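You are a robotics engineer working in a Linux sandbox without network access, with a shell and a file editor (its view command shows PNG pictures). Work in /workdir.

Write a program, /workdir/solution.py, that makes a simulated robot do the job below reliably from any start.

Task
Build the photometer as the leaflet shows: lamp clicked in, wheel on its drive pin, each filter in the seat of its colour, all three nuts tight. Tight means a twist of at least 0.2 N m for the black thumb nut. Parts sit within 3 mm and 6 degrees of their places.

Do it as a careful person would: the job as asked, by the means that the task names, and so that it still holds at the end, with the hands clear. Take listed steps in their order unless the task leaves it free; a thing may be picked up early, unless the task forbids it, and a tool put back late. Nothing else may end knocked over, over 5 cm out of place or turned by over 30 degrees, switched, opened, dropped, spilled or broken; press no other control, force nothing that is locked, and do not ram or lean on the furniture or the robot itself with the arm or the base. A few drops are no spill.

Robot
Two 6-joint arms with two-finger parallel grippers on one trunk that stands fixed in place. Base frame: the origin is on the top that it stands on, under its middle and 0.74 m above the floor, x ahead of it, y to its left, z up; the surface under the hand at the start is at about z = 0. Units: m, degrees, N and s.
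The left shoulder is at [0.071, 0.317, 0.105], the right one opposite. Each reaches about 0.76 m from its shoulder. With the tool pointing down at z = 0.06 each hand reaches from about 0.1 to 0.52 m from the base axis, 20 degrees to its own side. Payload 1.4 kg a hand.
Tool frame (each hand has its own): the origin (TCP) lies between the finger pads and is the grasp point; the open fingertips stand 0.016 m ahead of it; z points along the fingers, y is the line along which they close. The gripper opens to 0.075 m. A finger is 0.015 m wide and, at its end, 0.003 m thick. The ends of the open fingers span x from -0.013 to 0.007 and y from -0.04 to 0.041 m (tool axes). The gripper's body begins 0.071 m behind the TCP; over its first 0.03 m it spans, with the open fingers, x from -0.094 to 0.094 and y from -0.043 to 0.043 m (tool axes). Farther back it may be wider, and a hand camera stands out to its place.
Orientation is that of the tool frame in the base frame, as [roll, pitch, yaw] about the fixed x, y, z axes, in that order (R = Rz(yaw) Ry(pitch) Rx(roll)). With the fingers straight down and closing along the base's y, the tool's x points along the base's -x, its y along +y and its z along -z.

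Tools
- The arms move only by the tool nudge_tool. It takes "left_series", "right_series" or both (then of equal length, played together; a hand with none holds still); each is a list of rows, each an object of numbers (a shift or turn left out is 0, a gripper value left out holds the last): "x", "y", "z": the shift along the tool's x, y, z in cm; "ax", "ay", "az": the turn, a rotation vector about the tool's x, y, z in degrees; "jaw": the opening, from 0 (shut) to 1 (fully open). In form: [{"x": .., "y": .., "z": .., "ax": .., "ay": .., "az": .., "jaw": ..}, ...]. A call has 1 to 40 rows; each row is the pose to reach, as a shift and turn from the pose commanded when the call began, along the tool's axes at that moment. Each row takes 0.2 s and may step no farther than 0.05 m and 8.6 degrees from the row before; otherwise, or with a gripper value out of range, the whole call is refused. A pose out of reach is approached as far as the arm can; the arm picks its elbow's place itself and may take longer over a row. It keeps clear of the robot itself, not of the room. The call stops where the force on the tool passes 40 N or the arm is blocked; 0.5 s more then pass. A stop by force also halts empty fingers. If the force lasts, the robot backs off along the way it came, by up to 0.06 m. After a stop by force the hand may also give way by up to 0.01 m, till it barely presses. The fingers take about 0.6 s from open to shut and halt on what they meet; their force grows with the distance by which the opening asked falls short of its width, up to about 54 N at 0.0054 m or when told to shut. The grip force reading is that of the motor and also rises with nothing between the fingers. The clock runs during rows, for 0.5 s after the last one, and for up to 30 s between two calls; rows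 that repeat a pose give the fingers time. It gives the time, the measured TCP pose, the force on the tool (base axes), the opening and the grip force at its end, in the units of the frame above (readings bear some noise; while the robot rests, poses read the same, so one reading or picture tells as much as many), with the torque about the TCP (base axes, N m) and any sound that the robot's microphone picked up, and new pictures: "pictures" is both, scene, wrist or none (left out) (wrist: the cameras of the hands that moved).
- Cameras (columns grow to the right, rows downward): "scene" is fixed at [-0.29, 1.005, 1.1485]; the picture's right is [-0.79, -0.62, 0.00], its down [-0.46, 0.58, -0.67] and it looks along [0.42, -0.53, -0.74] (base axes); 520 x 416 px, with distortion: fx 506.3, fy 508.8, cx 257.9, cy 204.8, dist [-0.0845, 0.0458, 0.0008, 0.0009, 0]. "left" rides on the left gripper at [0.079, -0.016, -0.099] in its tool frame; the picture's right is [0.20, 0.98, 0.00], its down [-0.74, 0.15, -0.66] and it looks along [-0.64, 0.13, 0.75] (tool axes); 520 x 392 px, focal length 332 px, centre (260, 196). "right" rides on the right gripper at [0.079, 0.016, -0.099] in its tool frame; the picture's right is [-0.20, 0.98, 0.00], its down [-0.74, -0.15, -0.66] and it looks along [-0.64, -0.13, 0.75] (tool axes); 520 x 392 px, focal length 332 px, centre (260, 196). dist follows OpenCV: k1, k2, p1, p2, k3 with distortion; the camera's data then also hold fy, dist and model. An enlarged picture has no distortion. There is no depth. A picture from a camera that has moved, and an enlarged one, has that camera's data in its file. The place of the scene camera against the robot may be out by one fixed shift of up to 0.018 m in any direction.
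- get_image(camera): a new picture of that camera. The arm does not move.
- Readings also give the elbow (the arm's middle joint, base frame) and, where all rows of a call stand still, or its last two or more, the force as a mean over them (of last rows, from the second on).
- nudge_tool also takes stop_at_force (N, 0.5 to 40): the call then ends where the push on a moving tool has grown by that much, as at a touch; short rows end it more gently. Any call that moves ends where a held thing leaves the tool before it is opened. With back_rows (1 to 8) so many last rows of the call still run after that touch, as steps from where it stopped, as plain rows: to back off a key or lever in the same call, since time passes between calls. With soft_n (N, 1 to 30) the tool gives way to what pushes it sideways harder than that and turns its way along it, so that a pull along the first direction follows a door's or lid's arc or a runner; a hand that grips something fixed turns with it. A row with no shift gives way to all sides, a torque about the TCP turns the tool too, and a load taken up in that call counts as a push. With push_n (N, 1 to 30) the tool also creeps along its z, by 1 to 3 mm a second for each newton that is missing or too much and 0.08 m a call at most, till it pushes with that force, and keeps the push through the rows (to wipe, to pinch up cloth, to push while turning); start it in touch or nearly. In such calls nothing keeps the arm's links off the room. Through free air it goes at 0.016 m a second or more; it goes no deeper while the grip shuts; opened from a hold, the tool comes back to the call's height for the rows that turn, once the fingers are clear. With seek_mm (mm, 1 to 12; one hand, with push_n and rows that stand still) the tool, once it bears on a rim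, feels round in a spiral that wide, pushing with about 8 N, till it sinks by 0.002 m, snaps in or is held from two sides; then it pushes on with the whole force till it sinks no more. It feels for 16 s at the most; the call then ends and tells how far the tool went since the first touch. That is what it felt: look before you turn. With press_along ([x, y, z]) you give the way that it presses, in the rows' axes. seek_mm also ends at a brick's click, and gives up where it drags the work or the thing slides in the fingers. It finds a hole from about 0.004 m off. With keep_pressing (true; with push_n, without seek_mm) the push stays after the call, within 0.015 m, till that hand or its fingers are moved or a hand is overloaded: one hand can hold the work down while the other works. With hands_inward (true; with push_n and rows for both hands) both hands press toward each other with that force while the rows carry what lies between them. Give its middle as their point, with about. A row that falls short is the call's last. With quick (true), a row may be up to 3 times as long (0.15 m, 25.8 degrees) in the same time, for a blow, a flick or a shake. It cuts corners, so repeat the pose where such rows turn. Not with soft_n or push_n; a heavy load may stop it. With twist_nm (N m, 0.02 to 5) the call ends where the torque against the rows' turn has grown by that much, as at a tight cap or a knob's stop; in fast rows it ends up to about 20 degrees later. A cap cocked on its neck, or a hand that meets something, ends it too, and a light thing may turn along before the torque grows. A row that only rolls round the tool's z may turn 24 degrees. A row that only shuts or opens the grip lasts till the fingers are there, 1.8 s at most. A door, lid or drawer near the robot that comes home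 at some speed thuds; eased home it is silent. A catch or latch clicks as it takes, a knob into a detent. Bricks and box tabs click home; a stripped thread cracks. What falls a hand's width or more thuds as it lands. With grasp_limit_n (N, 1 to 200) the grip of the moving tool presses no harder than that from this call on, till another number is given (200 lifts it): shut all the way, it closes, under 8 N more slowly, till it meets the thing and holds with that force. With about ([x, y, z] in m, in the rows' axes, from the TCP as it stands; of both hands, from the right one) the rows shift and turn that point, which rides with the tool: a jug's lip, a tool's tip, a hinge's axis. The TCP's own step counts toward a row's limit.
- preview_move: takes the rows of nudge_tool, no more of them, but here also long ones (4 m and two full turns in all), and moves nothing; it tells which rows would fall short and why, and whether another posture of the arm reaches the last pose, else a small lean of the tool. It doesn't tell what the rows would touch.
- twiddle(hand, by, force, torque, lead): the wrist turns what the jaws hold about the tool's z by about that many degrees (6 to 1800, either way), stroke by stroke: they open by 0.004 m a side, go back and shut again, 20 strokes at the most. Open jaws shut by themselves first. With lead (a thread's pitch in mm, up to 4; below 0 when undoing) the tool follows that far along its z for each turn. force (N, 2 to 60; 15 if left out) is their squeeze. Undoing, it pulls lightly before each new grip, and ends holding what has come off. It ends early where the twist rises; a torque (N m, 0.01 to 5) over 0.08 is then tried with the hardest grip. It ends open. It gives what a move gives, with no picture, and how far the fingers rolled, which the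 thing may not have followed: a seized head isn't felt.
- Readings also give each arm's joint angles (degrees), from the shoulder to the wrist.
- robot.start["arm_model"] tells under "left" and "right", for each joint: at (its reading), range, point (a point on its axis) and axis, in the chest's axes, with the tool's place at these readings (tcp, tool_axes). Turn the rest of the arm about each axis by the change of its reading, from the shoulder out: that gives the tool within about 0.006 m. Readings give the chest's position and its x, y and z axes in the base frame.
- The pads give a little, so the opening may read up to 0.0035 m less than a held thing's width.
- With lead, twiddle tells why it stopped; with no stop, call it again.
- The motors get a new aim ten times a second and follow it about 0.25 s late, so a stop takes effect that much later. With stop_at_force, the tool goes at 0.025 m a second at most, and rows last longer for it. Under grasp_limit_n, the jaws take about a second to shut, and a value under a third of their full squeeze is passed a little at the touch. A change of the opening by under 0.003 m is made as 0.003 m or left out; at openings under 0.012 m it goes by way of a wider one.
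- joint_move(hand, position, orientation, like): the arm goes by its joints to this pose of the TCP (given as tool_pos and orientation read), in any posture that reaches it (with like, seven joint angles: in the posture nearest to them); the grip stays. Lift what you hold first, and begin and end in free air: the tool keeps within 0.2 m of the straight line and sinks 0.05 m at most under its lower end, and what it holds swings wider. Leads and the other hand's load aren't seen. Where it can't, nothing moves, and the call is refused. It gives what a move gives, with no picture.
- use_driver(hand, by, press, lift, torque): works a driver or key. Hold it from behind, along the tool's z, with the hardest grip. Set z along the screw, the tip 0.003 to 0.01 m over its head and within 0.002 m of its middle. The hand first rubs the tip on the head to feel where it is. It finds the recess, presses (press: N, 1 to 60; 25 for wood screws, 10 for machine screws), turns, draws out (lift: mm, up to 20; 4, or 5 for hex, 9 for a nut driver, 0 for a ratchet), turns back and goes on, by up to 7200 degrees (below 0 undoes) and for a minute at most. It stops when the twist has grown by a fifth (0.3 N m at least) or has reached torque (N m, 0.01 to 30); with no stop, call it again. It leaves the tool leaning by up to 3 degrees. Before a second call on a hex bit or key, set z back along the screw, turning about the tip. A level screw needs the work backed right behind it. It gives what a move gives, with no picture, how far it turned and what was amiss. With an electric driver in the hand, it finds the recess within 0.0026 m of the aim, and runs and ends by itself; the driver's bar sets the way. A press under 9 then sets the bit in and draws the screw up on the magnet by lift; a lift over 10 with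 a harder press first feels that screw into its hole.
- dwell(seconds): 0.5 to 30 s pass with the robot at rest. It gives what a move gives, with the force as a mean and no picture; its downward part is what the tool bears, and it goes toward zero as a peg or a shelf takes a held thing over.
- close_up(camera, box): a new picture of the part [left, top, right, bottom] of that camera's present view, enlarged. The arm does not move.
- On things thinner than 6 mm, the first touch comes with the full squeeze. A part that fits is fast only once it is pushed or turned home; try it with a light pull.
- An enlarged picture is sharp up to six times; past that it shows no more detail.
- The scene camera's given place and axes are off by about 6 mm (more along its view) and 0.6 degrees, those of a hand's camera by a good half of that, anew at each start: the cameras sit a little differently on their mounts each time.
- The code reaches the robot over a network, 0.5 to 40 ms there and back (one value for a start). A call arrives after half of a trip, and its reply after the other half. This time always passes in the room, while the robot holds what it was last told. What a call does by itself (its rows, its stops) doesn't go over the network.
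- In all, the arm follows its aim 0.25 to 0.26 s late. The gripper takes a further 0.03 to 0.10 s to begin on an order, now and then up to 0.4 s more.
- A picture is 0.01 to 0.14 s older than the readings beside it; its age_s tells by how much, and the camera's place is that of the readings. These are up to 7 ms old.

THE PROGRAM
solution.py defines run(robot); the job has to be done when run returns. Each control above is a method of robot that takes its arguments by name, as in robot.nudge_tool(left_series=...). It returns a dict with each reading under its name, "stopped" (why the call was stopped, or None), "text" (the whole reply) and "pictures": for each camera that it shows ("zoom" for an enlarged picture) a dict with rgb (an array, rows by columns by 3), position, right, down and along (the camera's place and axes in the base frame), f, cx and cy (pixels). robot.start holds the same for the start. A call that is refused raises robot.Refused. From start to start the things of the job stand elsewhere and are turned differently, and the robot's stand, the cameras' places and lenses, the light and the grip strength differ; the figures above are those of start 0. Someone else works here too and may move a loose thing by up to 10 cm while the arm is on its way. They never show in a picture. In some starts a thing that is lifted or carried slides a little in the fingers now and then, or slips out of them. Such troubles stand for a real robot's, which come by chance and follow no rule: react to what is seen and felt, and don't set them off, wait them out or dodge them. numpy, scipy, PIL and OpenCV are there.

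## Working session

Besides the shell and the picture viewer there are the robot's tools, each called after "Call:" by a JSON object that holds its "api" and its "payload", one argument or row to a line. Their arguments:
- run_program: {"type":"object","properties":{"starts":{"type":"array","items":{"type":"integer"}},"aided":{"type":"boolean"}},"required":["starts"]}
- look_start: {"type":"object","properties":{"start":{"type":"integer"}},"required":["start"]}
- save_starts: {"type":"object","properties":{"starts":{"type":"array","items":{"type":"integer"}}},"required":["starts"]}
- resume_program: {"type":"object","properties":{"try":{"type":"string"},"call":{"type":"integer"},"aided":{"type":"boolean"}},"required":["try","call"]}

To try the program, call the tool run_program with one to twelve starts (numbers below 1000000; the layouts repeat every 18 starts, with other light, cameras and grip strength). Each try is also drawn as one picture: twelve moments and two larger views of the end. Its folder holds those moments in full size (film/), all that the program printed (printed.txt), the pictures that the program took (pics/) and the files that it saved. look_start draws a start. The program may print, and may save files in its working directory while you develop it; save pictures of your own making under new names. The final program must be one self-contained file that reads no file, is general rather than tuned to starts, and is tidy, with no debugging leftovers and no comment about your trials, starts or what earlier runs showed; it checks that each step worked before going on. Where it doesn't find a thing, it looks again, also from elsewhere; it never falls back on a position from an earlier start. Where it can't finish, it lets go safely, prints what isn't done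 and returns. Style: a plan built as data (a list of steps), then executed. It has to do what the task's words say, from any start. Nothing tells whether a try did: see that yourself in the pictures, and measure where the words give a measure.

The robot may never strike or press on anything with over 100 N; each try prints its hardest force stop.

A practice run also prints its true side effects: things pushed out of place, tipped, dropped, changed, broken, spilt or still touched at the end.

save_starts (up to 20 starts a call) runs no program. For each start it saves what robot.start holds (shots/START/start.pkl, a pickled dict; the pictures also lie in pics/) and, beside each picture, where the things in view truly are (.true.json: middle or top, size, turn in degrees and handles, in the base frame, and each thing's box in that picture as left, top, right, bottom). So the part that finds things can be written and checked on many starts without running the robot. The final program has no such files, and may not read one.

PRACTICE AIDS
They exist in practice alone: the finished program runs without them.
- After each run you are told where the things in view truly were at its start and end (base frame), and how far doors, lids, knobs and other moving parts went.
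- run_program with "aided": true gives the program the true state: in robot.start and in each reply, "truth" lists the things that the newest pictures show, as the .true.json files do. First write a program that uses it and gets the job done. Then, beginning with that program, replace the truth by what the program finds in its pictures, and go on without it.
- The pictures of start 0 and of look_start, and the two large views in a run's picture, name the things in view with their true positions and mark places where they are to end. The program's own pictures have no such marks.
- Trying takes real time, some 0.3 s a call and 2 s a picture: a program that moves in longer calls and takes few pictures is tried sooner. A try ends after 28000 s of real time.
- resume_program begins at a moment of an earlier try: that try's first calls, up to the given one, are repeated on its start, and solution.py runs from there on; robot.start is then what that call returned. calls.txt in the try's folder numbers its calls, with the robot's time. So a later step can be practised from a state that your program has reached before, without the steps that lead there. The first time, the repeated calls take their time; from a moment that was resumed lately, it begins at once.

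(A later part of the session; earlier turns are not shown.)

```bash
cd /workdir/dev/src; cat 00_head.py 10_geometry.py 20_things.py
```

```text
"""Builds the photometer in the leaflet's order, guided by the two hand cameras.

Lengths are in millimetres, poses are 4 x 4 matrices, and angles are radians
unless they are written as constants times DEG.
"""
from dataclasses import dataclass, field
from functools import cached_property

import cv2
import numpy as np
from numpy.linalg import inv, norm
from scipy.optimize import least_squares
from scipy.spatial import ConvexHull
from scipy.spatial.transform import Rotation

DEG = np.pi / 180


# ------------------------------------------------------------------ geometry

def turn(axis, angle):
    """Pose(s) turned about axis 0, 1 or 2."""
    angle = np.asarray(angle, float)
    i, j = (axis + 1) % 3, (axis + 2) % 3
    pose = np.zeros(angle.shape + (4, 4)) + np.eye(4)
    pose[..., i, i] = pose[..., j, j] = np.cos(angle)
    pose[..., j, i], pose[..., i, j] = np.sin(angle), -np.sin(angle)
    return pose


def shift(x=0.0, y=0.0, z=0.0):
    """Pose(s) shifted without a turn."""
    place = np.stack(np.broadcast_arrays(x, y, z), -1)
    pose = np.zeros(place.shape[:-1] + (4, 4)) + np.eye(4)
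    pose[..., :3, 3] = place
    return pose


def twisted(twist):
    """The pose given by a shift and a rotation vector."""
    pose = shift(*twist[:3])
    pose[:3, :3] = Rotation.from_rotvec(twist[3:]).as_matrix()
    return pose


def twist_of(pose):
    """Shift and rotation vector of one pose or of a row of poses."""
    return np.concatenate([pose[..., :3, 3], Rotation.from_matrix(pose[..., :3, :3]).as_rotvec()], -1)


def carried(pose, points):
    """Points taken from the frame of the pose(s) into the parent frame."""
    return points @ np.swapaxes(pose[..., :3, :3], -1, -2) + pose[..., None, :3, 3]


def yaw_of(pose):
    return np.arctan2(pose[1, 0], pose[0, 0])


def lean_of(pose):
    return np.arccos(np.clip(pose[2, 2], -1, 1))


def levelled(pose):
    return shift(*pose[:3, 3]) @ turn(2, yaw_of(pose))


def wrapped(angle, period=2 * np.pi):
    return (angle + period / 2) % period - period / 2


def circle(radius, z, count, at=(0, 0)):
    angle = np.arange(count) * 2 * np.pi / count
    return np.c_[at[0] + radius * np.cos(angle), at[1] + radius * np.sin(angle), np.full(count, z)]


class Shape:
    """A thing's visible edges and its solid pieces, in its own frame."""

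    def __init__(self):
        self.edges = np.zeros((0, 3, 3))  # point, direction, and the side it is seen from
        self.walls, self.drums, self.blocks = [], [], []

    def rim(self, radius, z, facing=0, at=(0, 0)):
        """A level circle; facing 1 keeps only the half toward the eye, -1 the other half."""
        count = int(np.clip(5 * radius, 20, 100))
        out = circle(1, 0, count)
        return self._add(circle(radius, z, count, at), np.cross([0, 0, 1], out), facing * out)

    def line(self, start, end, facing=(0, 0, 0), step=4):
        span = np.subtract(end, start)
        count = max(3, int(norm(span) / step))
        return self._add(start + np.outer((np.arange(count) + 0.5) / count, span), span / norm(span), facing)

    def wall(self, radius, low, high, at=(0, 0)):
        """The two outlines of an upright cylinder."""
        self.walls.append((np.array(at), radius, np.linspace(low, high, int(4 + (high - low) / 3))))
        return self

    def drum(self, radius, low, high, at=(0, 0)):
        """A solid upright cylinder."""
        self.drums.append((np.array(at), radius, low, high))
        return self

    def block(self, corners):
        """A convex solid."""
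        self.blocks.append(np.unique(ConvexHull(corners).equations.round(6), axis=0))
        return self

    def box(self, xs, ys, zs):
        return self.block([(x, y, z) for x in xs for y in ys for z in zs])

    def _add(self, *columns):
        self.edges = np.concatenate([self.edges, np.stack(np.broadcast_arrays(*columns), 1)])
        return self

    def outline(self, eye):
        """Points and directions of the edges that face the eye and are not hidden by the shape."""
        point, direction, facing = self.edges.transpose(1, 0, 2)
        sight = (eye - point) / norm(eye - point, axis=1, keepdims=True)
        seen = (facing * sight).sum(1) >= 0.08 * norm(facing, axis=1)
        points, directions = [point[seen]], [direction[seen]]
        for at, radius, heights in self.walls:
            away = eye[:2] - at
            for side in (-1, 1):
                angle = np.arctan2(away[1], away[0]) + side * np.arccos(min(1, radius / norm(away)))
                points.append(circle(0, 0, len(heights), at + radius * np.array([np.cos(angle), np.sin(angle)])))
                points[-1][:, 2] = heights
                directions.append(np.tile([0, 0, 1.0], (len(heights), 1)))
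        points, directions = np.vstack(points), np.vstack(directions)
        seen = ~self.hides(points, eye, -0.3)
        return points[seen], directions[seen]

    def hides(self, points, eye, margin):
        """Which points have a solid, grown by the margin, between them and the eye."""
        hidden = np.zeros(len(points), bool)
        ray = eye - points + 1e-9
        for at, radius, low, high in self.drums:
            ends = (np.array([[low - margin], [high + margin]]) - points[:, 2]) / ray[:, 2]
            enter, leave = np.clip(np.sort(ends, 0), 0, 1)
            start = points[:, :2] - at
            nearest = np.clip(-(start * ray[:, :2]).sum(1) / (ray[:, :2] ** 2).sum(1), enter, leave)
            hidden |= (leave > enter) & (norm(start + nearest[:, None] * ray[:, :2], axis=1) < radius + margin)
        for planes in self.blocks:
            rate = ray @ planes[:, :3].T
            crossing = (margin - points @ planes[:, :3].T - planes[:, 3]) / rate
            enter = np.where(rate < 0, crossing, 0).max(1).clip(0)
            hidden |= np.where(rate > 0, crossing, 1).min(1).clip(max=1) > enter
        return hidden

    def distance(self, points):
        """How far each point is, at least, from the solids; below zero inside."""
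        gaps = [np.maximum(norm(points[..., :2] - at, axis=-1) - radius,
                           np.maximum(low - points[..., 2], points[..., 2] - high))
                for at, radius, low, high in self.drums]
        gaps += [(points @ planes[:, :3].T + planes[:, 3]).max(-1) for planes in self.blocks]
        return np.min(gaps, 0)


# -------------------------------------------------------------------- things

SPINDLE, STUD, DRIVE_PIN = (-30, 0), (18, 0), (-30, -22.5)  # on the base
POSTS = ((18, 66), (18, -66))
SEAT_COLOURS = ("red", "orange", "yellow", "green", "teal", "blue", "purple", "white")
SEATS = {colour: tuple(at[:2]) for colour, at in zip(SEAT_COLOURS, circle(48, 0, 8))}  # on the wheel
COLOURS = {  # the ranges of hue, of saturation and of brightness against the table
    "red": ((-8, 9), (0.3, 1), (0.4, 9)), "orange": ((17, 31), (0.3, 1), (0.5, 9)),
    "yellow": ((46, 60), (0.3, 1), (0.6, 9)), "green": ((105, 140), (0.25, 1), (0.3, 9)),
    "teal": ((168, 192), (0.25, 1), (0.4, 9)), "blue": ((226, 245), (0.3, 1), (0.4, 9)),
    "purple": ((272, 298), (0.25, 1), (0.35, 9)), "navy": ((209, 222), (0.35, 1), (0.4, 9)),
    "brass": ((34, 50), (0.3, 1), (0.4, 9)), "lamp": ((46, 80), (0.15, 0.65), (0.7, 9)),
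    "white": ((0, 360), (0, 0.1), (1.05, 9)), "steel": ((0, 360), (0, 0.3), (0.7, 9)),
    "black": ((0, 360), (0, 0.35), (0, 0.6))}


@dataclass(eq=False)
class Kind:
    """What one sort of thing looks like. Its frame lies at the middle of its foot."""
    name: str
    shape: Shape
    radius: float
    height: float
    rings: list = ()  # (radius, height) of the circles that catch the eye from above
    patches: list = ()  # (colour, points of that colour)
    grip: tuple = ()  # its width where it is gripped, and the fingertips' height above its foot
    ring_at: tuple = (0, 0)
    period: float = 0.0  # the turn after which it looks the same again; 0 if it is round


def base_kind():
    shape = Shape().block([(x * (110 - inset), y * (85 - inset), z) for x in (-1, 1) for y in (-1, 1)
                           for z, inset in ((0, 0), (28, 0), (31.8, 4))])
    for side in (-1, 1):
        shape.line((80.05 + 19.95 * side, -54, 32.2), (80.05 + 19.95 * side, 54, 32.2))
        shape.line((61, 55 * side, 32.2), (99, 55 * side, 32.2))
        for y in (48.65, 19.74, 14.52):
            shape.line((70, y * side, 32.2), (90, y * side, 32.2))
        for y in (-34, 0, 34):
            shape.line((80.12 + 15.32 * side, y - 10, 32.2), (80.12 + 15.32 * side, y + 10, 32.2))
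        shape.line((109.6 * side, -75, 30.4), (109.6 * side, 75, 30.4), (-side, 0, 0))
        shape.line((-100, 84.6 * side, 30.4), (100, 84.6 * side, 30.4), (0, -side, 0))
    for at, low, top in ((SPINDLE, 56, 88), (POSTS[0], 32, 100), (POSTS[1], 32, 100)):
        shape.wall(4, low + 2, top - 18, at).rim(3, top, -1, at).drum(4, low, top - 1, at)
    shape.rim(28, 56, at=SPINDLE).drum(28, 53, 56, SPINDLE).rim(19.85, 32, 1, SPINDLE).drum(20, 32, 53, SPINDLE)
    shape.rim(4, 38, -1, STUD).rim(4.85, 32, 1, STUD).drum(5, 32, 37, STUD)
    frame = [(x, y, 32) for x in (62.4, 97.7) for y in (-40, -17, 17, 40)] + [(80, 52, 32), (80, -52, 32)]
    top = [(x, y, 32) for x in (-95, -70, 45) for y in (-70, -45, 45, 70)]
    return Kind("base", shape, 140, 100, [(28, 56)], [("navy", np.array(frame)), ("white", np.array(top))],
                ring_at=SPINDLE, period=360 * DEG)


def wheel_kind():
    shape = Shape().rim(66, 4, -1).rim(66, 0, 1).drum(66, 0, 4).rim(15, 20).rim(4.55, 20).drum(15, 4, 20)
    shape.rim(5.25, 4.2, at=(0, -22.5))
    patches = [("black", circle(60, 4, 16)[1::2])]
    for colour, at in SEATS.items():
        shape.rim(13.9, 9, -1, at).rim(13.9, 4, 1, at).rim(10.9, 9, at=at).drum(13.9, 4, 9, at)
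        patches.append((colour, circle(12.4, 9, 8, at)))
    return Kind("wheel", shape, 66, 20, [(66, 3)], patches, (30, 8), period=360 * DEG)


def bridge_kind():
    shape = Shape().box((-19, 19), (-80, 80), (0, 8)).rim(18.6, 24).rim(16.07, 24).drum(18.6, 8, 24)
    for side in (-1, 1):
        for z, facing in ((8, -side), (0, side)):
            shape.line((19 * side, -77, z), (19 * side, 77, z), (facing, 0, 0))
            shape.line((-17, 80 * side, z), (17, 80 * side, z), (0, facing, 0))
        shape.rim(4.95, 8, at=(0, 66 * side))
    plate = [(x, y, 8) for x in (-12, 12) for y in (-72, -55, -40, 40, 55, 72)]
    return Kind("bridge", shape, 82, 24, [(18.6, 24), (16, 24)], [("navy", np.array(plate))], (37.2, 12),
                period=180 * DEG)


def filter_kind(colour):
    shape = Shape().rim(10, 15.4).rim(6.94, 16).rim(10, 1.1, 1).wall(10, 2, 14).drum(10, 1.1, 15.4)
    return Kind(colour + " filter", shape, 10, 16, [(10, 15.4)], [(colour, circle(8.4, 16, 12))], (20, 6.5))


BASE, WHEEL, BRIDGE = base_kind(), wheel_kind(), bridge_kind()
FILTERS = {colour: filter_kind(colour) for colour in SEAT_COLOURS}
PLUG = Kind("lamp plug",
            Shape().rim(5, 16.2).rim(9, 14.8).rim(9, 0, 1).wall(9, 1, 13).drum(9, 0, 14.8),
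            9, 16, [(9, 14.8), (5, 16.2)], [("lamp", circle(2.5, 16.2, 6)), ("brass", circle(7.3, 16, 10))], (18, 4))
DIFFUSER = Kind("diffuser",
                Shape().rim(13, 13).rim(13, 0, 1).wall(13, 1, 12).drum(13, 0, 13),
                13, 14, [(13, 13)], [("white", np.vstack([circle(10, 13.5, 8), circle(4, 14, 4)]))], (26, 3.5))
NUT = Kind("thumb nut",
           Shape().rim(7.25, 16).rim(4.35, 16).rim(13.4, 14.6, -1).rim(13.4, 5, 1).drum(13.3, 5, 14.6).drum(7.2, 0, 16),
           13.5, 16, [(13.3, 14.6), (7.2, 16)], [("black", circle(10, 16, 10)), ("brass", circle(5.8, 16, 8))], (27, 4.5))
SPACER = Kind("spacer",
              Shape().rim(9, 48).rim(5.66, 48).rim(9, 0, 1).wall(9, 2, 46).drum(9, 0, 48),
              9, 48, [(9, 48), (5, 48)], [("steel", circle(7.3, 48, 8)), ("black", circle(1.5, 48, 4))], (18, 32))
VIAL = Kind("vial",
            Shape().rim(15.6, 53).rim(14.5, 0, 1).wall(14.5, 2, 28).wall(16, 38, 50).drum(14.5, 0, 36).drum(15.6, 36, 53),
            16, 53, [(15.8, 53)], [("white", np.vstack([circle(12, 53, 8), circle(5, 53, 4)]))], (32, 37))
HOOD = Kind("hood",
            Shape().rim(12, 62.3).rim(23, 60, -1).rim(21, 62, 1).rim(23, 0, 1).wall(23, 2, 58).drum(23, 0, 60),
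            23, 62, [(23, 60), (12, 62.3)], [("black", circle(17, 62, 12)), ("steel", circle(6, 62.3, 6))], (46, 42))
POLE = Kind("camera pole", Shape().drum(52, 0, 50).drum(42, 0, 110).drum(35, 0, 200, (-25, 0)).drum(45, 0, 500, (-65, 0)),
            110, 500)
SHOULDER = Kind("shoulder", Shape().drum(55, 0, 350), 55, 350)

FINGER_SECTIONS = {16.3: (-5, 2.5), 3: (-17, 4.5), -13: (-29, 7), -45: (-44, 19), -71: (-58, 28)}  # z: far x, thickness


def hand_shape(opening):
    """The fingers and what else of the hand its camera sees, in the tool's frame."""
    shape = Shape().box((-60, 12), (-70, 70), (-140, -62))
    for side in (-1, 1):
        for heights in ((16.3, 3, -13), (-13, -45, -71)):
            shape.block([(x, side * (opening / 2 + y), z) for z in heights
                         for x in (7.5, FINGER_SECTIONS[z][0]) for y in (0, FINGER_SECTIONS[z][1])])
    return shape


def hand_points(opening, side):
    """Points all over the hand, in the tool's frame."""
    heights, sections = list(FINGER_SECTIONS)[::-1], np.array(list(FINGER_SECTIONS.values()))[::-1]
    points = []
    for z in (16.3, 12, 8, 3, -2, -8, -13, -21, -29, -37, -45, -58, -71):
        far, thickness = (np.interp(z, heights, column) for column in sections.T)
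        points += [(x, sign * (opening / 2 + y), z) for x in np.linspace(far, 7, 4 if z > 0 else 6)
                   for y in (0, thickness) for sign in (-1, 1)]
    points += [(x, y, z) for x in np.linspace(-94, 10, 8) for y in np.linspace(-43, 43, 7) for z in (-71, -101)]
    camera = np.array([84, -16 if side == "left" else 16, -103])
    points += [camera + (x, y, z) for x in (-15, 15) for y in (-15, 0, 15) for z in (-15, 15)]
    return np.vstack([points, np.linspace(camera, (-10, 0, -140), 6)]
                     + [circle(36, z, 8, (-44, 0)) for z in (-140, -180)])


def open_fingers():
    """The outline of the fully open fingers against the table, in the tool's frame."""
    shape = Shape()
    outside = np.array([(6.29, 39.94, 15.56), (7.36, 44.14, -12.74), (8.29, 54.49, -40)])
    inside = np.array([(5.94, 37.5, 16.2), (-4.9, 37.5, 16.51), (-16.81, 37.5, 3.38), (-28.68, 37.5, -14)])
    for corners in (outside, inside, outside * [1, -1, 1], inside * [1, -1, 1]):
        for start, end in zip(corners, corners[1:]):
            shape.line(start, end, step=1.5)
    return shape


@dataclass(eq=False)
class Thing:
    kind: Kind
    pose: np.ndarray

    @property
    def place(self):
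        return self.pose[:3, 3]

    @property
    def solid(self):
        return self.kind.shape, self.pose

    @property
    def points(self):
        return carried(self.pose, self.kind.shape.edges[:, 0])

    def distance(self, points):
        return self.kind.shape.distance(carried(inv(self.pose), points))
```

```bash
cd /workdir/dev/src; cat 30_vision.py
```

```text
# -------------------------------------------------------------------- vision

def sample(image, pixels):
    pixels = pixels.astype(np.float32)
    return cv2.remap(image, pixels[..., 0], pixels[..., 1], cv2.INTER_LINEAR)


def edge_field(image, floor):
    """Edges as vectors at twice their angle: long where an edge is clear, whatever its sign."""
    gx, gy = cv2.Sobel(image, -1, 1, 0, scale=1 / 8), cv2.Sobel(image, -1, 0, 1, scale=1 / 8)
    xx, yy, xy = (cv2.transform(a * b, np.ones((1, 3))) for a, b in ((gx, gx), (gy, gy), (gx, gy)))
    return np.dstack([xx - yy, 2 * xy]) / (xx + yy + floor ** 2)[..., None]


class Picture:
    """One picture with its lens, the camera's pose and the hand that shows in it."""

    def __init__(self, data, eye, hand=None, grey=None):
        self.data, self.grey, self.colour_maps = data, grey, {}
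        self.rgb = cv2.GaussianBlur(data["rgb"].astype(np.float32), (0, 0), 0.8)
        self.focal, self.centre = data["f"], np.array([data["cx"], data["cy"]]) - 0.5
        self.size = np.array(self.rgb.shape[1::-1])
        self.eye, self.hand = eye, hand

    @cached_property
    def grain(self):
        """The slope of brightness that noise alone gives."""
        return max(0.5, float(np.median(norm(cv2.Sobel(self.rgb, -1, 1, 0, scale=1 / 8)[::3, ::3], axis=2))))

    @cached_property
    def edges(self):
        return edge_field(self.rgb, 3 * self.grain)

    @cached_property
    def hsv(self):
        return cv2.split(cv2.cvtColor(self.rgb / np.float32(self.grey), cv2.COLOR_RGB2HSV))

    @cached_property
    def clear(self):
        """1 where the hand leaves the view free."""
        u, v = np.meshgrid(*((np.arange(0, size, 4) + 1.5 - at) / self.focal for size, at in zip(self.size, self.centre)))
        view = inv(self.hand[1]) @ self.eye
        far = carried(view, 1000 * np.c_[u.ravel(), v.ravel(), np.ones(u.size)])
        free = ~self.hand[0].hides(far, view[:3, 3], 1).reshape(u.shape)
        return cv2.resize(free.astype(np.float32), tuple(self.size))

    def colour_map(self, colour):
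        """For each pixel, from 0 to 1, how well it fits the colour."""
        if colour not in self.colour_maps:
            hue, saturation, brightness = self.hsv
            ranges = COLOURS[colour]
            hue = wrapped(hue - np.float32(np.mean(ranges[0])), 360) + np.float32(np.mean(ranges[0]))
            outside = [np.maximum(np.maximum(low - value, value - high), 0) / softness for value, (low, high), softness
                       in zip((hue, saturation, brightness), ranges, (3, 0.08, 0.15))]
            self.colour_maps[colour] = np.exp(-sum(each ** 2 for each in outside)) * self.clear
        return self.colour_maps[colour]

    def likeness(self, kind, poses):
        """For each pose, from 0 to 1, how well the picture has the colours of a thing that stands there."""
        shares = []
        for colour, points in kind.patches:
            pixels = self.project(carried(poses, points))
            found, seen = sample(self.colour_map(colour), pixels), sample(self.clear, pixels)
            shares.append((found.mean(1) + 0.03) / (seen.mean(1) + 0.1))
        return np.prod(shares, 0) ** (1 / len(shares))

    @cached_property
    def plan(self):
        return Plan(self)

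    def sees(self, points):
        """Which far points are in the frame and beside the hand."""
        return sample(self.clear, self.project(points)[None])[0] > 0.5

    def project(self, points):
        local = carried(inv(self.eye), points)
        return self.centre + self.focal * local[..., :2] / np.maximum(local[..., 2:], 1)

    def shows(self, points, others=(), margin=2.0):
        """Which points are in the frame and hidden neither by the hand nor by other (shape, pose) pairs."""
        pixels = self.project(points)
        seen = ((pixels > 3) & (pixels < self.size - 4)).all(1)
        for shape, pose, grown in [(*other, 0.5) for other in others] + ([(*self.hand, margin)] if self.hand else []):
            back = inv(pose)
            seen &= ~shape.hides(carried(back, points), (back @ self.eye)[:3, 3], grown)
        return seen


class Outline:
    """A shape's visible edge points in one picture, and how they move with the shape."""

    def __init__(self, picture, shape, pose, others, margin):
        self.picture = picture
        points, directions = shape.outline((inv(pose) @ picture.eye)[:3, 3])
        seen = picture.shows(carried(pose, points), others, margin)
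        points, directions = points[seen], directions[seen]
        view = inv(picture.eye) @ pose
        local = carried(view, points)
        self.pixels = picture.project(carried(pose, points))
        self.scale = picture.focal / local[:, 2]
        lens = np.zeros((len(points), 2, 3))
        lens[:, 0, 0] = lens[:, 1, 1] = 1
        lens[:, :, 2] = -local[:, :2] / local[:, 2:]
        by_shift = self.scale[:, None, None] * lens @ view[:3, :3]
        self.motion = np.concatenate([by_shift, np.cross(points[:, None], by_shift)], 2)
        along = np.einsum("nij,nj->ni", by_shift, directions)
        self.along = along / norm(along, axis=1, keepdims=True)
        self.across = self.along[:, ::-1] * [-1, 1]

    def agreement(self, twists, blur):
        """How well the picture's edges follow the outline after each of the twists."""
        edges = cv2.GaussianBlur(self.picture.edges, (0, 0), blur) if blur else self.picture.edges
        found = sample(edges, self.pixels + np.tensordot(twists, self.motion, (1, 2)))
        x, y = self.across.T
        return (found * np.c_[x * x - y * y, 2 * x * y]).sum(2).mean(1)

    def misses(self, reach):
        """How far across the outline the likeliest edge lies, in pixels, and how clear it is."""
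        steps = np.arange(-reach - 1.5, reach + 1.6, 0.5)
        grid = self.pixels[:, None] + steps[:, None] * self.across[:, None]
        profile = sum(sample(self.picture.rgb, grid + k * self.along[:, None]) for k in (-1.5, 0, 1.5))
        slope = norm(profile[:, 4:] - profile[:, :-4], axis=2) / 6
        before, here, after = slope[:, :-2], slope[:, 1:-1], slope[:, 2:]
        merit = np.sqrt(here) * (here >= after) * (here > before) * np.exp(-1.4 * (steps[3:-3] / reach) ** 2)
        best = np.arange(len(merit)), merit.argmax(1)
        before, here, after = before[best], here[best], after[best]
        miss = steps[3:-3][best[1]] + 0.25 * (before - after) / np.minimum(before - 2 * here + after, -1e-6)
        return miss, (merit[best] > 0) * here ** 2 / (here ** 2 + (3 * self.picture.grain) ** 2)


@dataclass
class Fit:
    pose: np.ndarray
    quality: float = 0.0  # from 0 for no likeness to 1 for every edge in place
    count: int = 0  # edge points in view
    certainty: np.ndarray = None  # inverse covariance of a twist of the pose, from the pictures alone

    def good(self, quality=0.3, count=25):
        return self.quality > quality and self.count >= count


def slack(shifts, turns, frame=np.eye(4)):
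    """The twists by which a guess may be off: millimetres along and degrees about the axes of a frame."""
    axes = frame[:3, :3]
    twists = np.block([[axes, np.cross(frame[:3, 3], axes.T).T], [np.zeros((3, 3)), axes]])
    return twists * np.r_[np.broadcast_to(shifts, 3), np.broadcast_to(turns, 3) * DEG]


def search(outline, spread):
    """The twist, within about twice the spread, that lays the outline best on the picture's edges."""
    random = np.random.default_rng(0)
    motion = outline.motion @ spread
    squares, axes = np.linalg.eigh(np.einsum("nij,nik->jk", motion, motion) / len(motion))
    seeds, width = np.zeros((1, 6)), 1.5 * np.sqrt(squares[-1])
    cell = width / 2
    while width > 1:
        steps = random.normal(size=(1200, 6)) / np.sqrt(0.7 + squares / width ** 2) @ axes.T
        tries = np.vstack([seeds, seeds[random.integers(len(seeds), size=len(steps))] + steps])
        merit = outline.agreement(tries @ spread.T, max(0.8, width / 5)) * np.exp(-0.01 * (tries ** 2).sum(1))
        tries = tries[np.argsort(-merit)]
        rivals = np.unique(np.round(tries @ axes * np.sqrt(squares) / cell)[:, -2:], axis=0, return_index=True)[1]
        seeds, width = np.vstack([tries[:10], tries[np.sort(rivals)[1:9]]]), 0.65 * width
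    return spread @ seeds[0]


def fit(shape, guess, spread, pictures, others=(), margin=2.0):
    """Lays a shape on the pictures' edges, from a guess and the slack that it has."""
    def outlines(pose):
        every = [Outline(picture, shape, pose, others, margin) for picture in pictures]
        return [outline for outline in every if len(outline.pixels) >= 8]

    first = outlines(guess)
    if not first:
        return Fit(guess)
    pose, certainty = guess @ twisted(search(first[0], spread)), None
    for reach in (5, 4, 4, 3, 3, 2, 2, 2):
        rows, misses = [np.zeros((0, 6))], [[]]
        for outline in outlines(pose):
            miss, clear = outline.misses(reach)
            noise = np.hypot(0.5, 0.15 * outline.scale)
            weight = np.sqrt(clear / (1 + (miss / np.maximum(noise, reach - 2.0)) ** 2)) / noise
            rows.append(weight[:, None] * np.einsum("ni,nij->nj", outline.across, outline.motion))
            misses.append(weight * miss)
        rows, prior = np.vstack(rows), inv(spread @ spread.T)
        certainty = rows.T @ rows
        pull = rows.T @ np.concatenate(misses) - prior @ twist_of(inv(guess) @ pose)
        pose = pose @ twisted(np.linalg.solve(certainty + prior, pull))
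    last = outlines(pose)
    counts = [len(outline.pixels) for outline in last]
    quality = np.dot([outline.agreement(np.zeros((1, 6)), 0)[0] for outline in last], counts) / max(1, sum(counts))
    return Fit(pose, quality, sum(counts), certainty)


def ring_scores(edges, radius):
    """For each pixel, how well the edges round it make a circle of that radius."""
    y, x = np.mgrid[-int(radius) - 2:int(radius) + 3, -int(radius) - 2:int(radius) + 3] + 1e-6
    band = np.exp(-((np.hypot(x, y) - radius) / max(0.7, 0.03 * radius)) ** 2)
    band /= band.sum() * (x * x + y * y)
    return cv2.filter2D(edges[0], -1, band * (x * x - y * y)) + cv2.filter2D(edges[1], -1, band * 2 * x * y)


class Plan:
    """A picture redrawn as if the camera looked straight down, so that level circles are round."""

    def __init__(self, picture):
        self.picture = picture
        focal, (cx, cy) = picture.focal, picture.centre
        lens = np.array([[focal, 0, cx], [0, focal, cy], [0, 0, 1]]) @ picture.eye[:3, :3].T
        corners = np.array([(u, v, 1) for u in (0, picture.size[0]) for v in (0, picture.size[1])]) @ inv(lens).T
        corners = focal * np.clip(corners[:, :2] / np.maximum(-corners[:, 2:], 1e-3), -1.5, 1.5)
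        self.origin = corners.min(0)
        size = np.maximum(corners.max(0) - self.origin, 8).astype(int)
        warp = lens @ [[1, 0, self.origin[0]], [0, 1, self.origin[1]], [0, 0, -focal]]
        image = cv2.warpPerspective(picture.rgb, warp, tuple(size), flags=cv2.INTER_LINEAR | cv2.WARP_INVERSE_MAP)
        self.edges, self.known = cv2.split(edge_field(image, 3 * picture.grain)), {}

    def circles(self, rings, floor):
        """Places (x, y, score) where such rings show on a thing that stands at the floor's height."""
        key = tuple(rings), floor
            eye, focal = self.picture.eye[:3, 3], self.picture.focal
            depth = max(eye[2] - floor - rings[0][1], 40)
            scores = sum(ring_scores(self.edges, radius * focal / depth) for radius, _ in rings) / len(rings)
            v, u = np.nonzero((scores >= cv2.dilate(scores, np.ones((7, 7)))) & (scores > 0.2))
            best = np.argsort(-scores[v, u])[:40]
            self.known[key] = np.c_[eye[:2] + (np.c_[u, v] + self.origin) * depth / focal, scores[v, u]][best]


    def spots(self, kind, floor):
        """The likeliest poses of such a thing, best first, each with a score from 0 to 1."""
        circles = self.circles(kind.rings, floor)
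        if not len(circles):
            return []
        yaws = np.arange(0, kind.period + 1e-9, 3 * DEG)
        poses = shift(circles[:, :1], circles[:, 1:2], floor) @ turn(2, yaws) @ shift(*-np.array(kind.ring_at))
        likeness = self.picture.likeness(kind, poses.reshape(-1, 4, 4)).reshape(len(circles), -1)
        scores, best = likeness.max(1) * circles[:, 2], likeness.argmax(1)
        return [(scores[i], poses[i, best[i]]) for i in np.argsort(-scores)[:6] if likeness[i, best[i]] > 0.35]


def table_grey(pictures):
    """The colour that a camera gives to the grey table."""
    pixels = np.vstack([picture.rgb[:250:4, ::4].reshape(-1, 3) for picture in pictures])
    pixels = pixels[(pixels.min(1) > np.maximum(60, 0.7 * pixels.max(1))) & (pixels.max(1) < 240)]
    return np.median(pixels / pixels.mean(1, keepdims=True), 0) * np.median(pixels.mean(1))
```

```bash
cd /workdir/dev/src; cat 35_finding.py 40_arm.py
```

```text
def sightings(kind, picture, floor=2.0, wanted=lambda pose: True):
    """(score, fit) for each spot in the picture that looks like such a thing, best first."""
    found = []
    for score, pose in picture.plan.spots(kind, floor):
        if score > 0.25 and wanted(pose):
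            laid = fit(kind.shape, pose, slack((2, 2, 3), (1, 1, 3)), [picture])
            standing = np.exp(-((laid.pose[2, 3] - floor) / 12) ** 2)
            found.append((laid.quality * picture.likeness(kind, laid.pose[None])[0] * standing, laid))
    return sorted(found, key=lambda each: -each[0])


def on_table(pose):
    return -50 < pose[0, 3] < 720 and abs(pose[1, 3]) < 900


def votes(kind, pictures, floor):
    """(score, thing) for each place where the pictures agree on such a thing."""
    seen = [[(score, laid.pose) for score, laid in sightings(kind, picture, floor, on_table)] for picture in pictures]
    top = circle(kind.rings[0][0], kind.rings[0][1], 6, kind.ring_at)
    result = []
    for _, pose in sum(seen, []):
        scores, weights, poses = [], [], []
        for picture, each in zip(pictures, seen):
            away = norm(picture.eye[:3, 3] - pose[:3, 3])
            near = [(score, other) for score, other in each if norm(other[:2, 3] - pose[:2, 3]) < 4 + away / 60]
            if near or picture.sees(carried(pose, top)).all():
                score, other = near[0] if near else (0, pose)
                scores.append(score), weights.append(min(2, (450 / away) ** 4)), poses.append(other)
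        merit = np.multiply(scores, weights)
        agreed = levelled(poses[merit.argmax()])
        agreed[:3, 3] = np.average([other[:3, 3] for other in poses], 0, merit + 1e-6)
        result.append((0.75 * merit.sum() / (sum(weights) + 0.3) + 0.25 * max(scores), Thing(kind, agreed)))
    return result


def find_things(kinds, pictures, known, floor=2.0):
    """The best match for each of the kinds, where no other thing stands."""
    candidates = [vote for kind in dict.fromkeys(kinds) for vote in votes(kind, pictures, floor) if vote[0] > 0.35]
    missing, found = list(kinds), []
    for score, thing in sorted(candidates, key=lambda vote: -vote[0] - bool(vote[1].kind.period)):
        foot = thing.place + [0, 0, 1.0]
        if thing.kind in missing and all(other.distance(foot[None])[0] > 4 for other in known + found):
            missing.remove(thing.kind)
            found.append(thing)
    return found


def find_base(picture, guess=None):
    """The base's fit in a picture whose camera may be some degrees off, or None."""
    guesses = [pose for _, pose in picture.plan.spots(BASE, 0)[:2] if on_table(pose)] if guess is None else [guess]
    for pose in guesses:
        laid = fit(BASE.shape, pose, slack((3, 3, 10) if guess is None else 10, 2), [picture], margin=5)
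        if laid.good(0.6, 150):
            return fit(BASE.shape, laid.pose, slack(3, 2), [picture], margin=5)
    return None

# ---------------------------------------------------------------------- arms

JOINT_LOW = np.array([-140, -85, 24, -88, -85, -118]) * DEG
JOINT_HIGH = np.array([140, 115, 172, 88, 85, 118]) * DEG
FULL_OPENING = 75.0


class Chain:
    """The arm as a turntable, three parallel joints and a wrist that swings and rolls."""

    def __init__(self, model, chest):
        points, axes = 1000 * (np.array(model["point"]) + chest), np.array(model["axis"])
        wrist = points[5] + axes[5] * np.dot(points[6] - points[5], axes[5])
        forearm = points[4] - points[3]
        self.axis = points[0, :2]
        self.shoulder = norm((points[1] - points[0])[:2]), points[1, 2]
        self.links = norm([points[3] - points[1], forearm, wrist - points[4]], axis=1)
        self.bend = (model["at"][1] + model["at"][3]) * DEG - np.arctan2(norm(forearm[:2]), forearm[2])
        self.tip = np.array(model["tool_axes"]) @ (1000 * (np.array(model["tcp"]) + chest) - wrist)

    def pitches(self, joints):
        return np.cumsum(joints[..., 1:4], -1) - [0, self.bend, 0]

    def pose(self, joints):
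        pitch = self.pitches(joints)
        wrist = shift(self.shoulder[0] + np.sin(pitch) @ self.links, 0, self.shoulder[1] + np.cos(pitch) @ self.links)
        return (shift(*self.axis) @ turn(2, joints[..., 0]) @ wrist @ turn(1, pitch[..., 2])
                @ turn(0, joints[..., 4]) @ turn(2, joints[..., 5]) @ shift(*self.tip))

    def joints(self, pose):
        """Joint angles for the pose(s); out of reach, the elbow comes out straight."""
        upper, fore, hand = self.links
        wrist = (pose @ shift(*-self.tip))[..., :3, 3] - [*self.axis, self.shoulder[1]]
        bearing = np.arctan2(wrist[..., 1], wrist[..., 0])
        local = turn(2, -bearing) @ pose
        pitch = np.arctan2(local[..., 0, 2], local[..., 2, 2]) % (2 * np.pi)
        out = norm(wrist[..., :2], axis=-1) - self.shoulder[0] - hand * np.sin(pitch)
        up = wrist[..., 2] - hand * np.cos(pitch)
        elbow = np.arccos(np.clip((out ** 2 + up ** 2 - upper ** 2 - fore ** 2) / (2 * upper * fore), -1, 1))
        lean = np.arctan2(out, up) - np.arctan2(fore * np.sin(elbow), upper + fore * np.cos(elbow))
        return np.stack([bearing, lean, elbow + self.bend, pitch - lean - elbow - self.bend,
                         -np.arcsin(np.clip(local[..., 1, 2], -1, 1)),
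                         np.arctan2(local[..., 1, 0], local[..., 1, 1])], -1)



def pose_read(reply, side):
    pose = shift(*np.multiply(reply[side + "_tool_pos"], 1000))
    pose[:3, :3] = Rotation.from_euler("xyz", reply[side + "_orientation"], degrees=True).as_matrix()
    return pose


def camera_read(data):
    pose = shift(*np.multiply(data["position"], 1000))
    pose[:3, :3] = Rotation.from_matrix(np.c_[data["right"], data["down"], data["along"]]).as_matrix()
    return pose


class Calibration:
    """Where an arm's tool and camera truly are: its stand, its joints' zeros and its camera all sit a little off."""
    SPREAD = np.array([(3, 3, 3, DEG, DEG, DEG),
                       (0.3 * DEG, DEG, 1.5 * DEG, 3 * DEG, 3 * DEG, 3 * DEG),
                       (2.5, 2.5, 3, 0.35 * DEG, 0.35 * DEG, 0.35 * DEG)])

    def __init__(self, start, side):
        self.chain = Chain(start["arm_model"][side], start["chest position"])
        self.given_camera = inv(pose_read(start, side)) @ camera_read(start["pictures"][side])
        self.base_views, self.finger_view = [], None
        self.set(np.zeros(18))

    def set(self, errors):
        self.errors = errors
        stand, self.zeros, camera = errors.reshape(3, 6) * self.SPREAD
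        self.stand = shift(*self.chain.axis) @ twisted(stand) @ shift(*-self.chain.axis)
        self.camera = self.given_camera @ twisted(camera)

    def tool(self, joints):
        return self.stand @ self.chain.pose(joints + self.zeros)

    def joints(self, tool):
        return self.chain.joints(inv(self.stand) @ tool) - self.zeros

    @staticmethod
    def weights(found, shift_noise, turn_noise):
        """Turns the twist by which a fitted pose is missed into a multiple of its noise."""
        noise = np.diag(np.repeat([shift_noise, turn_noise * DEG], 3) ** 2)
        return inv(np.linalg.cholesky(noise + 9 * inv(found.certainty + 1e-3 * np.eye(6))))

    def add_fingers(self, pictures):
        """The fingers are the one dark thing that stays in place while the hand moves."""
        bright = dict(pictures[0].data, rgb=np.sort([picture.data["rgb"] for picture in pictures], 0)[-2])
        found = fit(open_fingers(), np.eye(4), slack(3, 0.5), [Picture(bright, self.given_camera)])
        if found.good(0.6):
            self.finger_view = inv(self.given_camera) @ found.pose, self.weights(found, 0.2, 0.2)
        return self.finger_view is not None

    def add_base(self, joints, eye, found):
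        self.base_views.append((joints, inv(eye) @ found.pose, self.weights(found, 0.6, 0.15)))

    def misfit(self, base):
        """How badly the views so far agree with the errors as they are set, and with the base at that pose."""
        misses = [np.zeros(0)]
        if self.finger_view:
            misses.append(self.finger_view[1] @ twist_of(self.camera @ self.finger_view[0]))
        if self.base_views:
            joints, seen, weights = map(np.array, zip(*self.base_views))
            twists = twist_of(inv(base) @ self.tool(joints) @ self.camera @ seen)
            misses.append(np.einsum("nij,nj->ni", weights, twists).ravel())
        misses = np.concatenate(misses)
        return np.r_[self.errors, misses / (1 + (misses / 3) ** 2) ** 0.25]


def calibrate(calibrations, base):
    """Solves for all arms' errors together with the pose of the base, which it returns."""
    def misfit(values):
        for calibration, errors in zip(calibrations, values[3:].reshape(-1, 18)):
            calibration.set(errors)
        return np.concatenate([calibration.misfit(placed(values)) for calibration in calibrations])

    def placed(values):
        return base @ shift(*values[:2]) @ turn(2, values[2] * DEG)

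    best = least_squares(misfit, np.r_[0, 0, 0, np.ravel([each.errors for each in calibrations])], method="lm",
                         x_scale=1.0, xtol=1e-4, ftol=1e-5).x
    misfit(best)
    return placed(best)
```

```bash
cd /workdir/dev/src; cat 45_moves.py 50_plan.py
```

```text
class Trouble(Exception):
    """Something went wrong that another attempt may mend."""


def clearance(points, things):
    """For each row of points, how far each point is from the table and the things, up to 40."""
    gaps = np.minimum(points[..., 2], 40)
    for thing in things:
        offset = points - thing.place
        near = (offset[..., 2] < thing.kind.height + 40) & (norm(offset[..., :2], axis=-1) < thing.kind.radius + 40)
        if near.any():
            gaps[near] = np.minimum(gaps[near], thing.distance(points[near]))
    return gaps


def joint_room(joints):
    """How far the joint that is nearest to a limit is from it."""
    return np.minimum(joints - JOINT_LOW, JOINT_HIGH - joints).min(-1)


class Arm:
    """One arm: its moves between true poses, its fingers and its camera."""
    TUCKED = np.array([-10, 75, 80, 0]) * DEG  # the four middle joints with the hand high up

    def __init__(self, robot, side):
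        self.robot, self.side, self.reply = robot, side, robot.start
        self.calibration = Calibration(robot.start, side)
        self.chain = self.calibration.chain
        self.aim = pose_read(self.reply, side)  # what the last order comes to in free air, as it would be read
        self.grey, self.snapped = None, False
        self.held = None  # a thing with its pose in the tool's frame

    @property
    def joints(self):
        return self.chain.joints(pose_read(self.reply, self.side))

    @property
    def tool(self):
        return self.calibration.tool(self.joints)

    @property
    def opening(self):
        return 1000 * self.reply[self.side + "_opening"]

    @property
    def aimed(self):
        return self.calibration.tool(self.chain.joints(self.aim))

    @property
    def push(self):
        return self.reply[self.side + "_wrist_force"][2]

    @property
    def twist(self):
        return self.reply[self.side + "_ft_torque"][2]

    def check_grip(self):
        kind = self.held.kind
        if abs(self.opening - kind.grip[0] + 1.5) > 3.5:
            self.held = None
            raise Trouble(f"the fingers do not hold the {kind.name}")

    def posture(self, *degrees):
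        """Joint angles, given for the right arm and mirrored for the left."""
        return np.multiply(degrees, DEG) * ([-1, 1, 1, 1, -1, -1] if self.side == "left" else 1)

    def play(self, joints, opening=None, touching=False, **options):
        """Runs one row for each set of joint angles.

        In free air the rows start from where the arm is, which takes up its lag; in touch, from the last order.
        """
        poses = self.chain.pose(np.array(joints))
        origin = self.aim if touching else pose_read(self.reply, self.side)
        for first in range(0, len(poses), 40):
            twists = twist_of(inv(origin) @ poses[first:first + 40]) / [10, 10, 10, DEG, DEG, DEG]
            rows = [dict(zip(("x", "y", "z", "ax", "ay", "az"), row)) for row in twists.tolist()]
            if opening is not None:
                for row, width in zip(rows, np.broadcast_to(opening, len(poses))[first:]):
                    row["jaw"] = float(np.clip(width / FULL_OPENING, 0, 1))
            self.reply = self.robot.nudge_tool(**{self.side + "_series": rows}, **options)
            origin = self.aim = poses[first:first + 40][-1]
            self.snapped |= "snap" in self.reply["text"]
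            if self.reply["stopped"]:
                self.aim = pose_read(self.reply, self.side)
                if self.held and "left the tool" in self.reply["stopped"]:
                    raise Trouble(f"the {self.held.kind.name} slipped out")
                return False
        return True

    def between(self, start, end, stride=45):
        """Joint angles from the start to the end, in steps that a row may take."""
        probe = self.chain.pose(np.linspace(start, end, 13))
        steps = twist_of(inv(probe[:-1]) @ probe[1:])
        count = 12 * max(norm(steps[:, :3], axis=1).max() / stride, norm(steps[:, 3:], axis=1).max() / (8.2 * DEG))
        return list(np.linspace(start, end, int(count) + 2)[1:])

    def line(self, start, end, stride):
        """Joint angles that take the tool along a straight line."""
        twist = twist_of(inv(start) @ end)
        count = int(max(norm(twist[:3]) / stride, norm(twist[3:]) / (6 * DEG))) + 1
        return self.calibration.joints(np.array([start @ twisted(twist * (i + 1) / count) for i in range(count)]))

    def move(self, goal, stride=12, opening=None):
        """A short straight move through free air."""
        joints = self.line(self.tool, goal, stride)
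        if joint_room(joints).min() < -2 * DEG:
            raise Trouble("a pose is out of reach")
        if not self.play([*joints, joints[-1]], opening):
            raise Trouble(f"a move was stopped: {self.reply['stopped']}")

    def settle(self, goal, tolerance=0.8, point=(0, 0, 12), tries=5):
        """Moves, and corrects for the lag, till a point that rides with the tool is where the goal has it."""
        for _ in range(tries):
            self.move(goal)
            miss = twist_of(inv(goal @ shift(*point)) @ self.tool @ shift(*point))
            if norm(miss[:3]) < tolerance and norm(miss[3:]) < 1.2 * DEG:
                break
        return norm(miss[:3])

    def rest(self):
        """Waits till the joints have stopped creeping."""
        for _ in range(4):
            before = self.joints
            self.reply = self.robot.dwell(seconds=0.5)
            if abs(self.joints - before).max() < 0.15 * DEG:
                break

    def set_fingers(self, opening, **options):
        self.play([self.joints], opening, **options)

    def gaps(self, tools, things, opening, with_held=True):
        """For each tool pose, the least room round the hand beyond what its errors ask for."""
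        points = hand_points(opening, self.side)
        if self.held and with_held:
            points = np.vstack([points, carried(self.held.pose, self.held.kind.shape.edges[::3, 0])])
        return (clearance(carried(tools, points), things) - 0.06 * norm(points - [0, 0, 12], axis=1)).min(-1)

    def raised(self, tool, height):
        """Joint angles for the tool that much higher, leaning outward as little as the wrist allows."""
        place = tool[:3, 3]
        frame = shift(*place) @ turn(2, np.arctan2(*(place[:2] - self.chain.axis)[::-1]))
        joints = self.calibration.joints(shift(z=height) @ frame @ turn(1, -np.arange(0, 50, 2) * DEG) @ inv(frame) @ tool)
        return np.clip(joints[np.minimum(joint_room(joints), DEG).argmax()], JOINT_LOW, JOINT_HIGH)

    def travel(self, goal, things, opening=None):
        """Goes to these joint angles by the lowest way that keeps clear of the things."""
        ends, ways = (self.joints, goal), []
        width = max(self.opening, opening or 0)
        tools = self.calibration.tool(np.array(ends))
        wanted = min(15, self.gaps(tools, things, width).min() - 1)
        for height, tuck, unroll in ((0, 0, 0), (30, 0, 0), (60, 0, 0), (40, 0.3, 0), (60, 0.6, 0), (60, 1, 0), (60, 1, 1)):
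            up = np.array([self.raised(tool, height) for tool in tools])
            high = up + np.c_[[0, 0], tuck * (self.TUCKED - up[:, 1:5]), -unroll * up[:, 5]]
            corners = [ends[0], *([up[0]] * (height > 0)), *(list(high) * (tuck > 0)), *([up[1]] * (height > 0)), goal]
            dense = sum((self.between(a, b, 10) for a, b in zip(corners, corners[1:])), [])
            ways.append((self.gaps(self.calibration.tool(np.array(dense)), things, width).min(), corners))
            if ways[-1][0] >= wanted:
                break
        gap, corners = max(ways, key=lambda way: way[0])
        if gap < min(0, wanted):
            raise Trouble("no way is clear")
        stride = 30 if self.held else 45
        rows = sum((self.between(a, b, stride) + [b] for a, b in zip(corners, corners[1:])), [])
        if not self.play(rows + [goal], opening):
            raise Trouble(f"a move was stopped: {self.reply['stopped']}")

    def picture(self, data, joints=None, opening=None):
        tool = self.tool if joints is None else self.calibration.tool(joints)
        hand = hand_shape(self.opening if opening is None else opening)
        return Picture(data, tool @ self.calibration.camera, (hand, tool), self.grey)

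    def look(self):
        return self.picture(self.robot.get_image(camera=self.side)["pictures"][self.side])

    def close_up(self, points):
        """An enlarged picture of the part of the view that holds the points."""
        view = self.picture(self.robot.start["pictures"][self.side])
        pixels = view.project(points)
        half = max(44, *(np.ptp(pixels, axis=0) / 2 + 12) * (1, 4 / 3)) * np.array([1, 0.75])
        half = np.minimum(half, view.size / 2 - 1)
        middle = np.clip((pixels.min(0) + pixels.max(0)) / 2, half, view.size - half)
        box = np.r_[middle - half, middle + half].astype(int).tolist()
        return self.picture(self.robot.close_up(camera=self.side, box=box)["pictures"]["zoom"])

    def viewpoints(self, point, things, count):
        """Joint angles, as unlike each other as may be, from which the camera sees the point above the fingers."""
        bearing = np.arctan2(*(point[:2] - self.chain.axis)[::-1]) / DEG
        low, high = (bearing - 40, -25, 40, 40, -25, -112), (bearing + 40, 60, 140, 84, 25, 112)
        joints = np.random.default_rng(0).uniform(low, high, (30000, 6)) * DEG
        tools = self.calibration.tool(joints)
        sight = carried(inv(tools @ self.calibration.camera), point[None])[:, 0]
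        across, down, away = sight[:, 0] / sight[:, 2], sight[:, 1] / sight[:, 2], sight[:, 2]
        fine = ((away > 0) & (abs(across) < 0.3) & (abs(down + 0.3) < 0.13) & (joint_room(joints) > 3 * DEG)
                & (tools[:, 2, 3] > 150) & (tools[:, 0, 3] < 420) & (tools[:, 2, 2] < -0.8))
        near = np.flatnonzero(fine)[np.argsort(away[fine])[:150]]
        joints = joints[near[self.gaps(tools[near], things, FULL_OPENING) > 25]] if len(near) else joints[:0]
        chosen = list(joints[:1])
        while 0 < len(chosen) < min(count, len(joints)):
            unlike = norm((joints[:, None] - chosen) * (2, 1, 1, 1, 2, 1), axis=2).min(1)
            chosen.append(joints[unlike.argmax()])
        return sorted(chosen, key=lambda each: each[5])


# ------------------------------------------------------------------ the plan

@dataclass(eq=False)
class Step:
    """One part and where it goes."""
    kind: Kind
    guide: Kind  # the piece of the photometer on which its place lies
    at: tuple  # where its foot comes to lie on the guide
    travel: float  # how far it slides down from the first touch
    stop: float = 0  # how far above its place it comes to rest before it is fastened
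    fastening: str = ""  # "click" or "screw"


PLAN = [
    Step(PLUG, BASE, (*STUD, 32), 6, 4, "click"),
    Step(DIFFUSER, BASE, (*STUD, 37.3), 11),
    Step(WHEEL, BASE, (*SPINDLE, 56), 32),
    Step(NUT, WHEEL, (0, 0, 20), 12, 8.5, "screw"),
    *[Step(FILTERS[colour], WHEEL, (*at, 4), 5) for colour, at in SEATS.items()],
    *[Step(SPACER, BASE, (*at, 32), 68) for at in POSTS],
    Step(BRIDGE, BASE, (*STUD, 80), 20),
    *[Step(NUT, BASE, (*at, 88), 12, 8.5, "screw") for at in POSTS],
    Step(VIAL, BRIDGE, (0, 0, 8), 16),
    Step(HOOD, BRIDGE, (0, 0, 8), 53),
]


# --------------------------------------------------------------------- grips

TILTS = np.arange(-40, 41, 5) * DEG  # about the line along which the fingers close; above zero the camera sinks
HEADINGS = np.arange(0, 360, 10) * DEG
STROKE = 35 * DEG  # how far the hand turns a nut to either side of its heading
PLAY = 8  # room between each finger and a part that it is about to take


def grip_poses(kind):
    """The tool in the frame of a standing part that it holds, for each tilt and heading."""
    poses = turn(0, np.pi) @ turn(1, TILTS) @ shift(z=-12)
    lowest = carried(poses, np.array([(-5, 0, 16.3), (6.3, 0, 16.3)]))[..., 2].min(1)
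    return turn(2, HEADINGS) @ (shift(z=kind.grip[1] - lowest) @ poses)[:, None]


def effort(arm, pose, kind, lift, opening, things, stroke=0.0):
    """For each tilt and heading, how awkward it is to hold the part at the pose and up to the lift above it."""
    grips = grip_poses(kind)
    moves = [shift(z=height) @ pose @ turn(2, angle) for height, angle in
             [(0, 0), (lift / 2, 0), (lift, 0)] + [(z, a) for z in (0, 12) for a in (-stroke, stroke) if stroke]]
    tools = np.stack([move @ grips for move in moves], 2)
    room = joint_room(arm.calibration.joints(tools)).min(2) / DEG
    cost, able = np.full(room.shape, np.inf), room > 1.5
    if able.any():
        gap = arm.gaps(tools[able], things, opening, with_held=False).min(1)
        reach = carried(tools[able][:, 0], hand_points(opening, arm.side)[::4])[..., 0].max(1)
        beyond = np.maximum(reach - max(480, pose[0, 3] + 20), 0)
        cost[able] = np.where(gap > 0.5, 4 / room[able] + 6 / (np.maximum(gap, 0) + 1) + beyond / 25, np.inf)
    return cost


@dataclass
class Carry:
    """How one arm takes a part from where it stands to where it goes."""
    arm: Arm
    grip: np.ndarray  # the tool in the part's frame
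    spin: float  # the turn about its own axis that the part gets beyond that of its place
    cost: float


def best_carry(arm, kind, taking, putting):
    """The easiest carry, given the effort at both ends."""
    apart = HEADINGS[None] - HEADINGS[:, None]
    allowed = abs(wrapped(apart, kind.period)) < DEG if kind.period else np.ones(apart.shape, bool)
    cost = (taking[:, :, None] + putting[:, None, :] + np.where(allowed, 0, np.inf)
            + (TILTS[:, None, None] / (20 * DEG)) ** 2)
    tilt, first, second = np.unravel_index(cost.argmin(), cost.shape)
    return Carry(arm, grip_poses(kind)[tilt, first], apart[first, second], cost.min())
```

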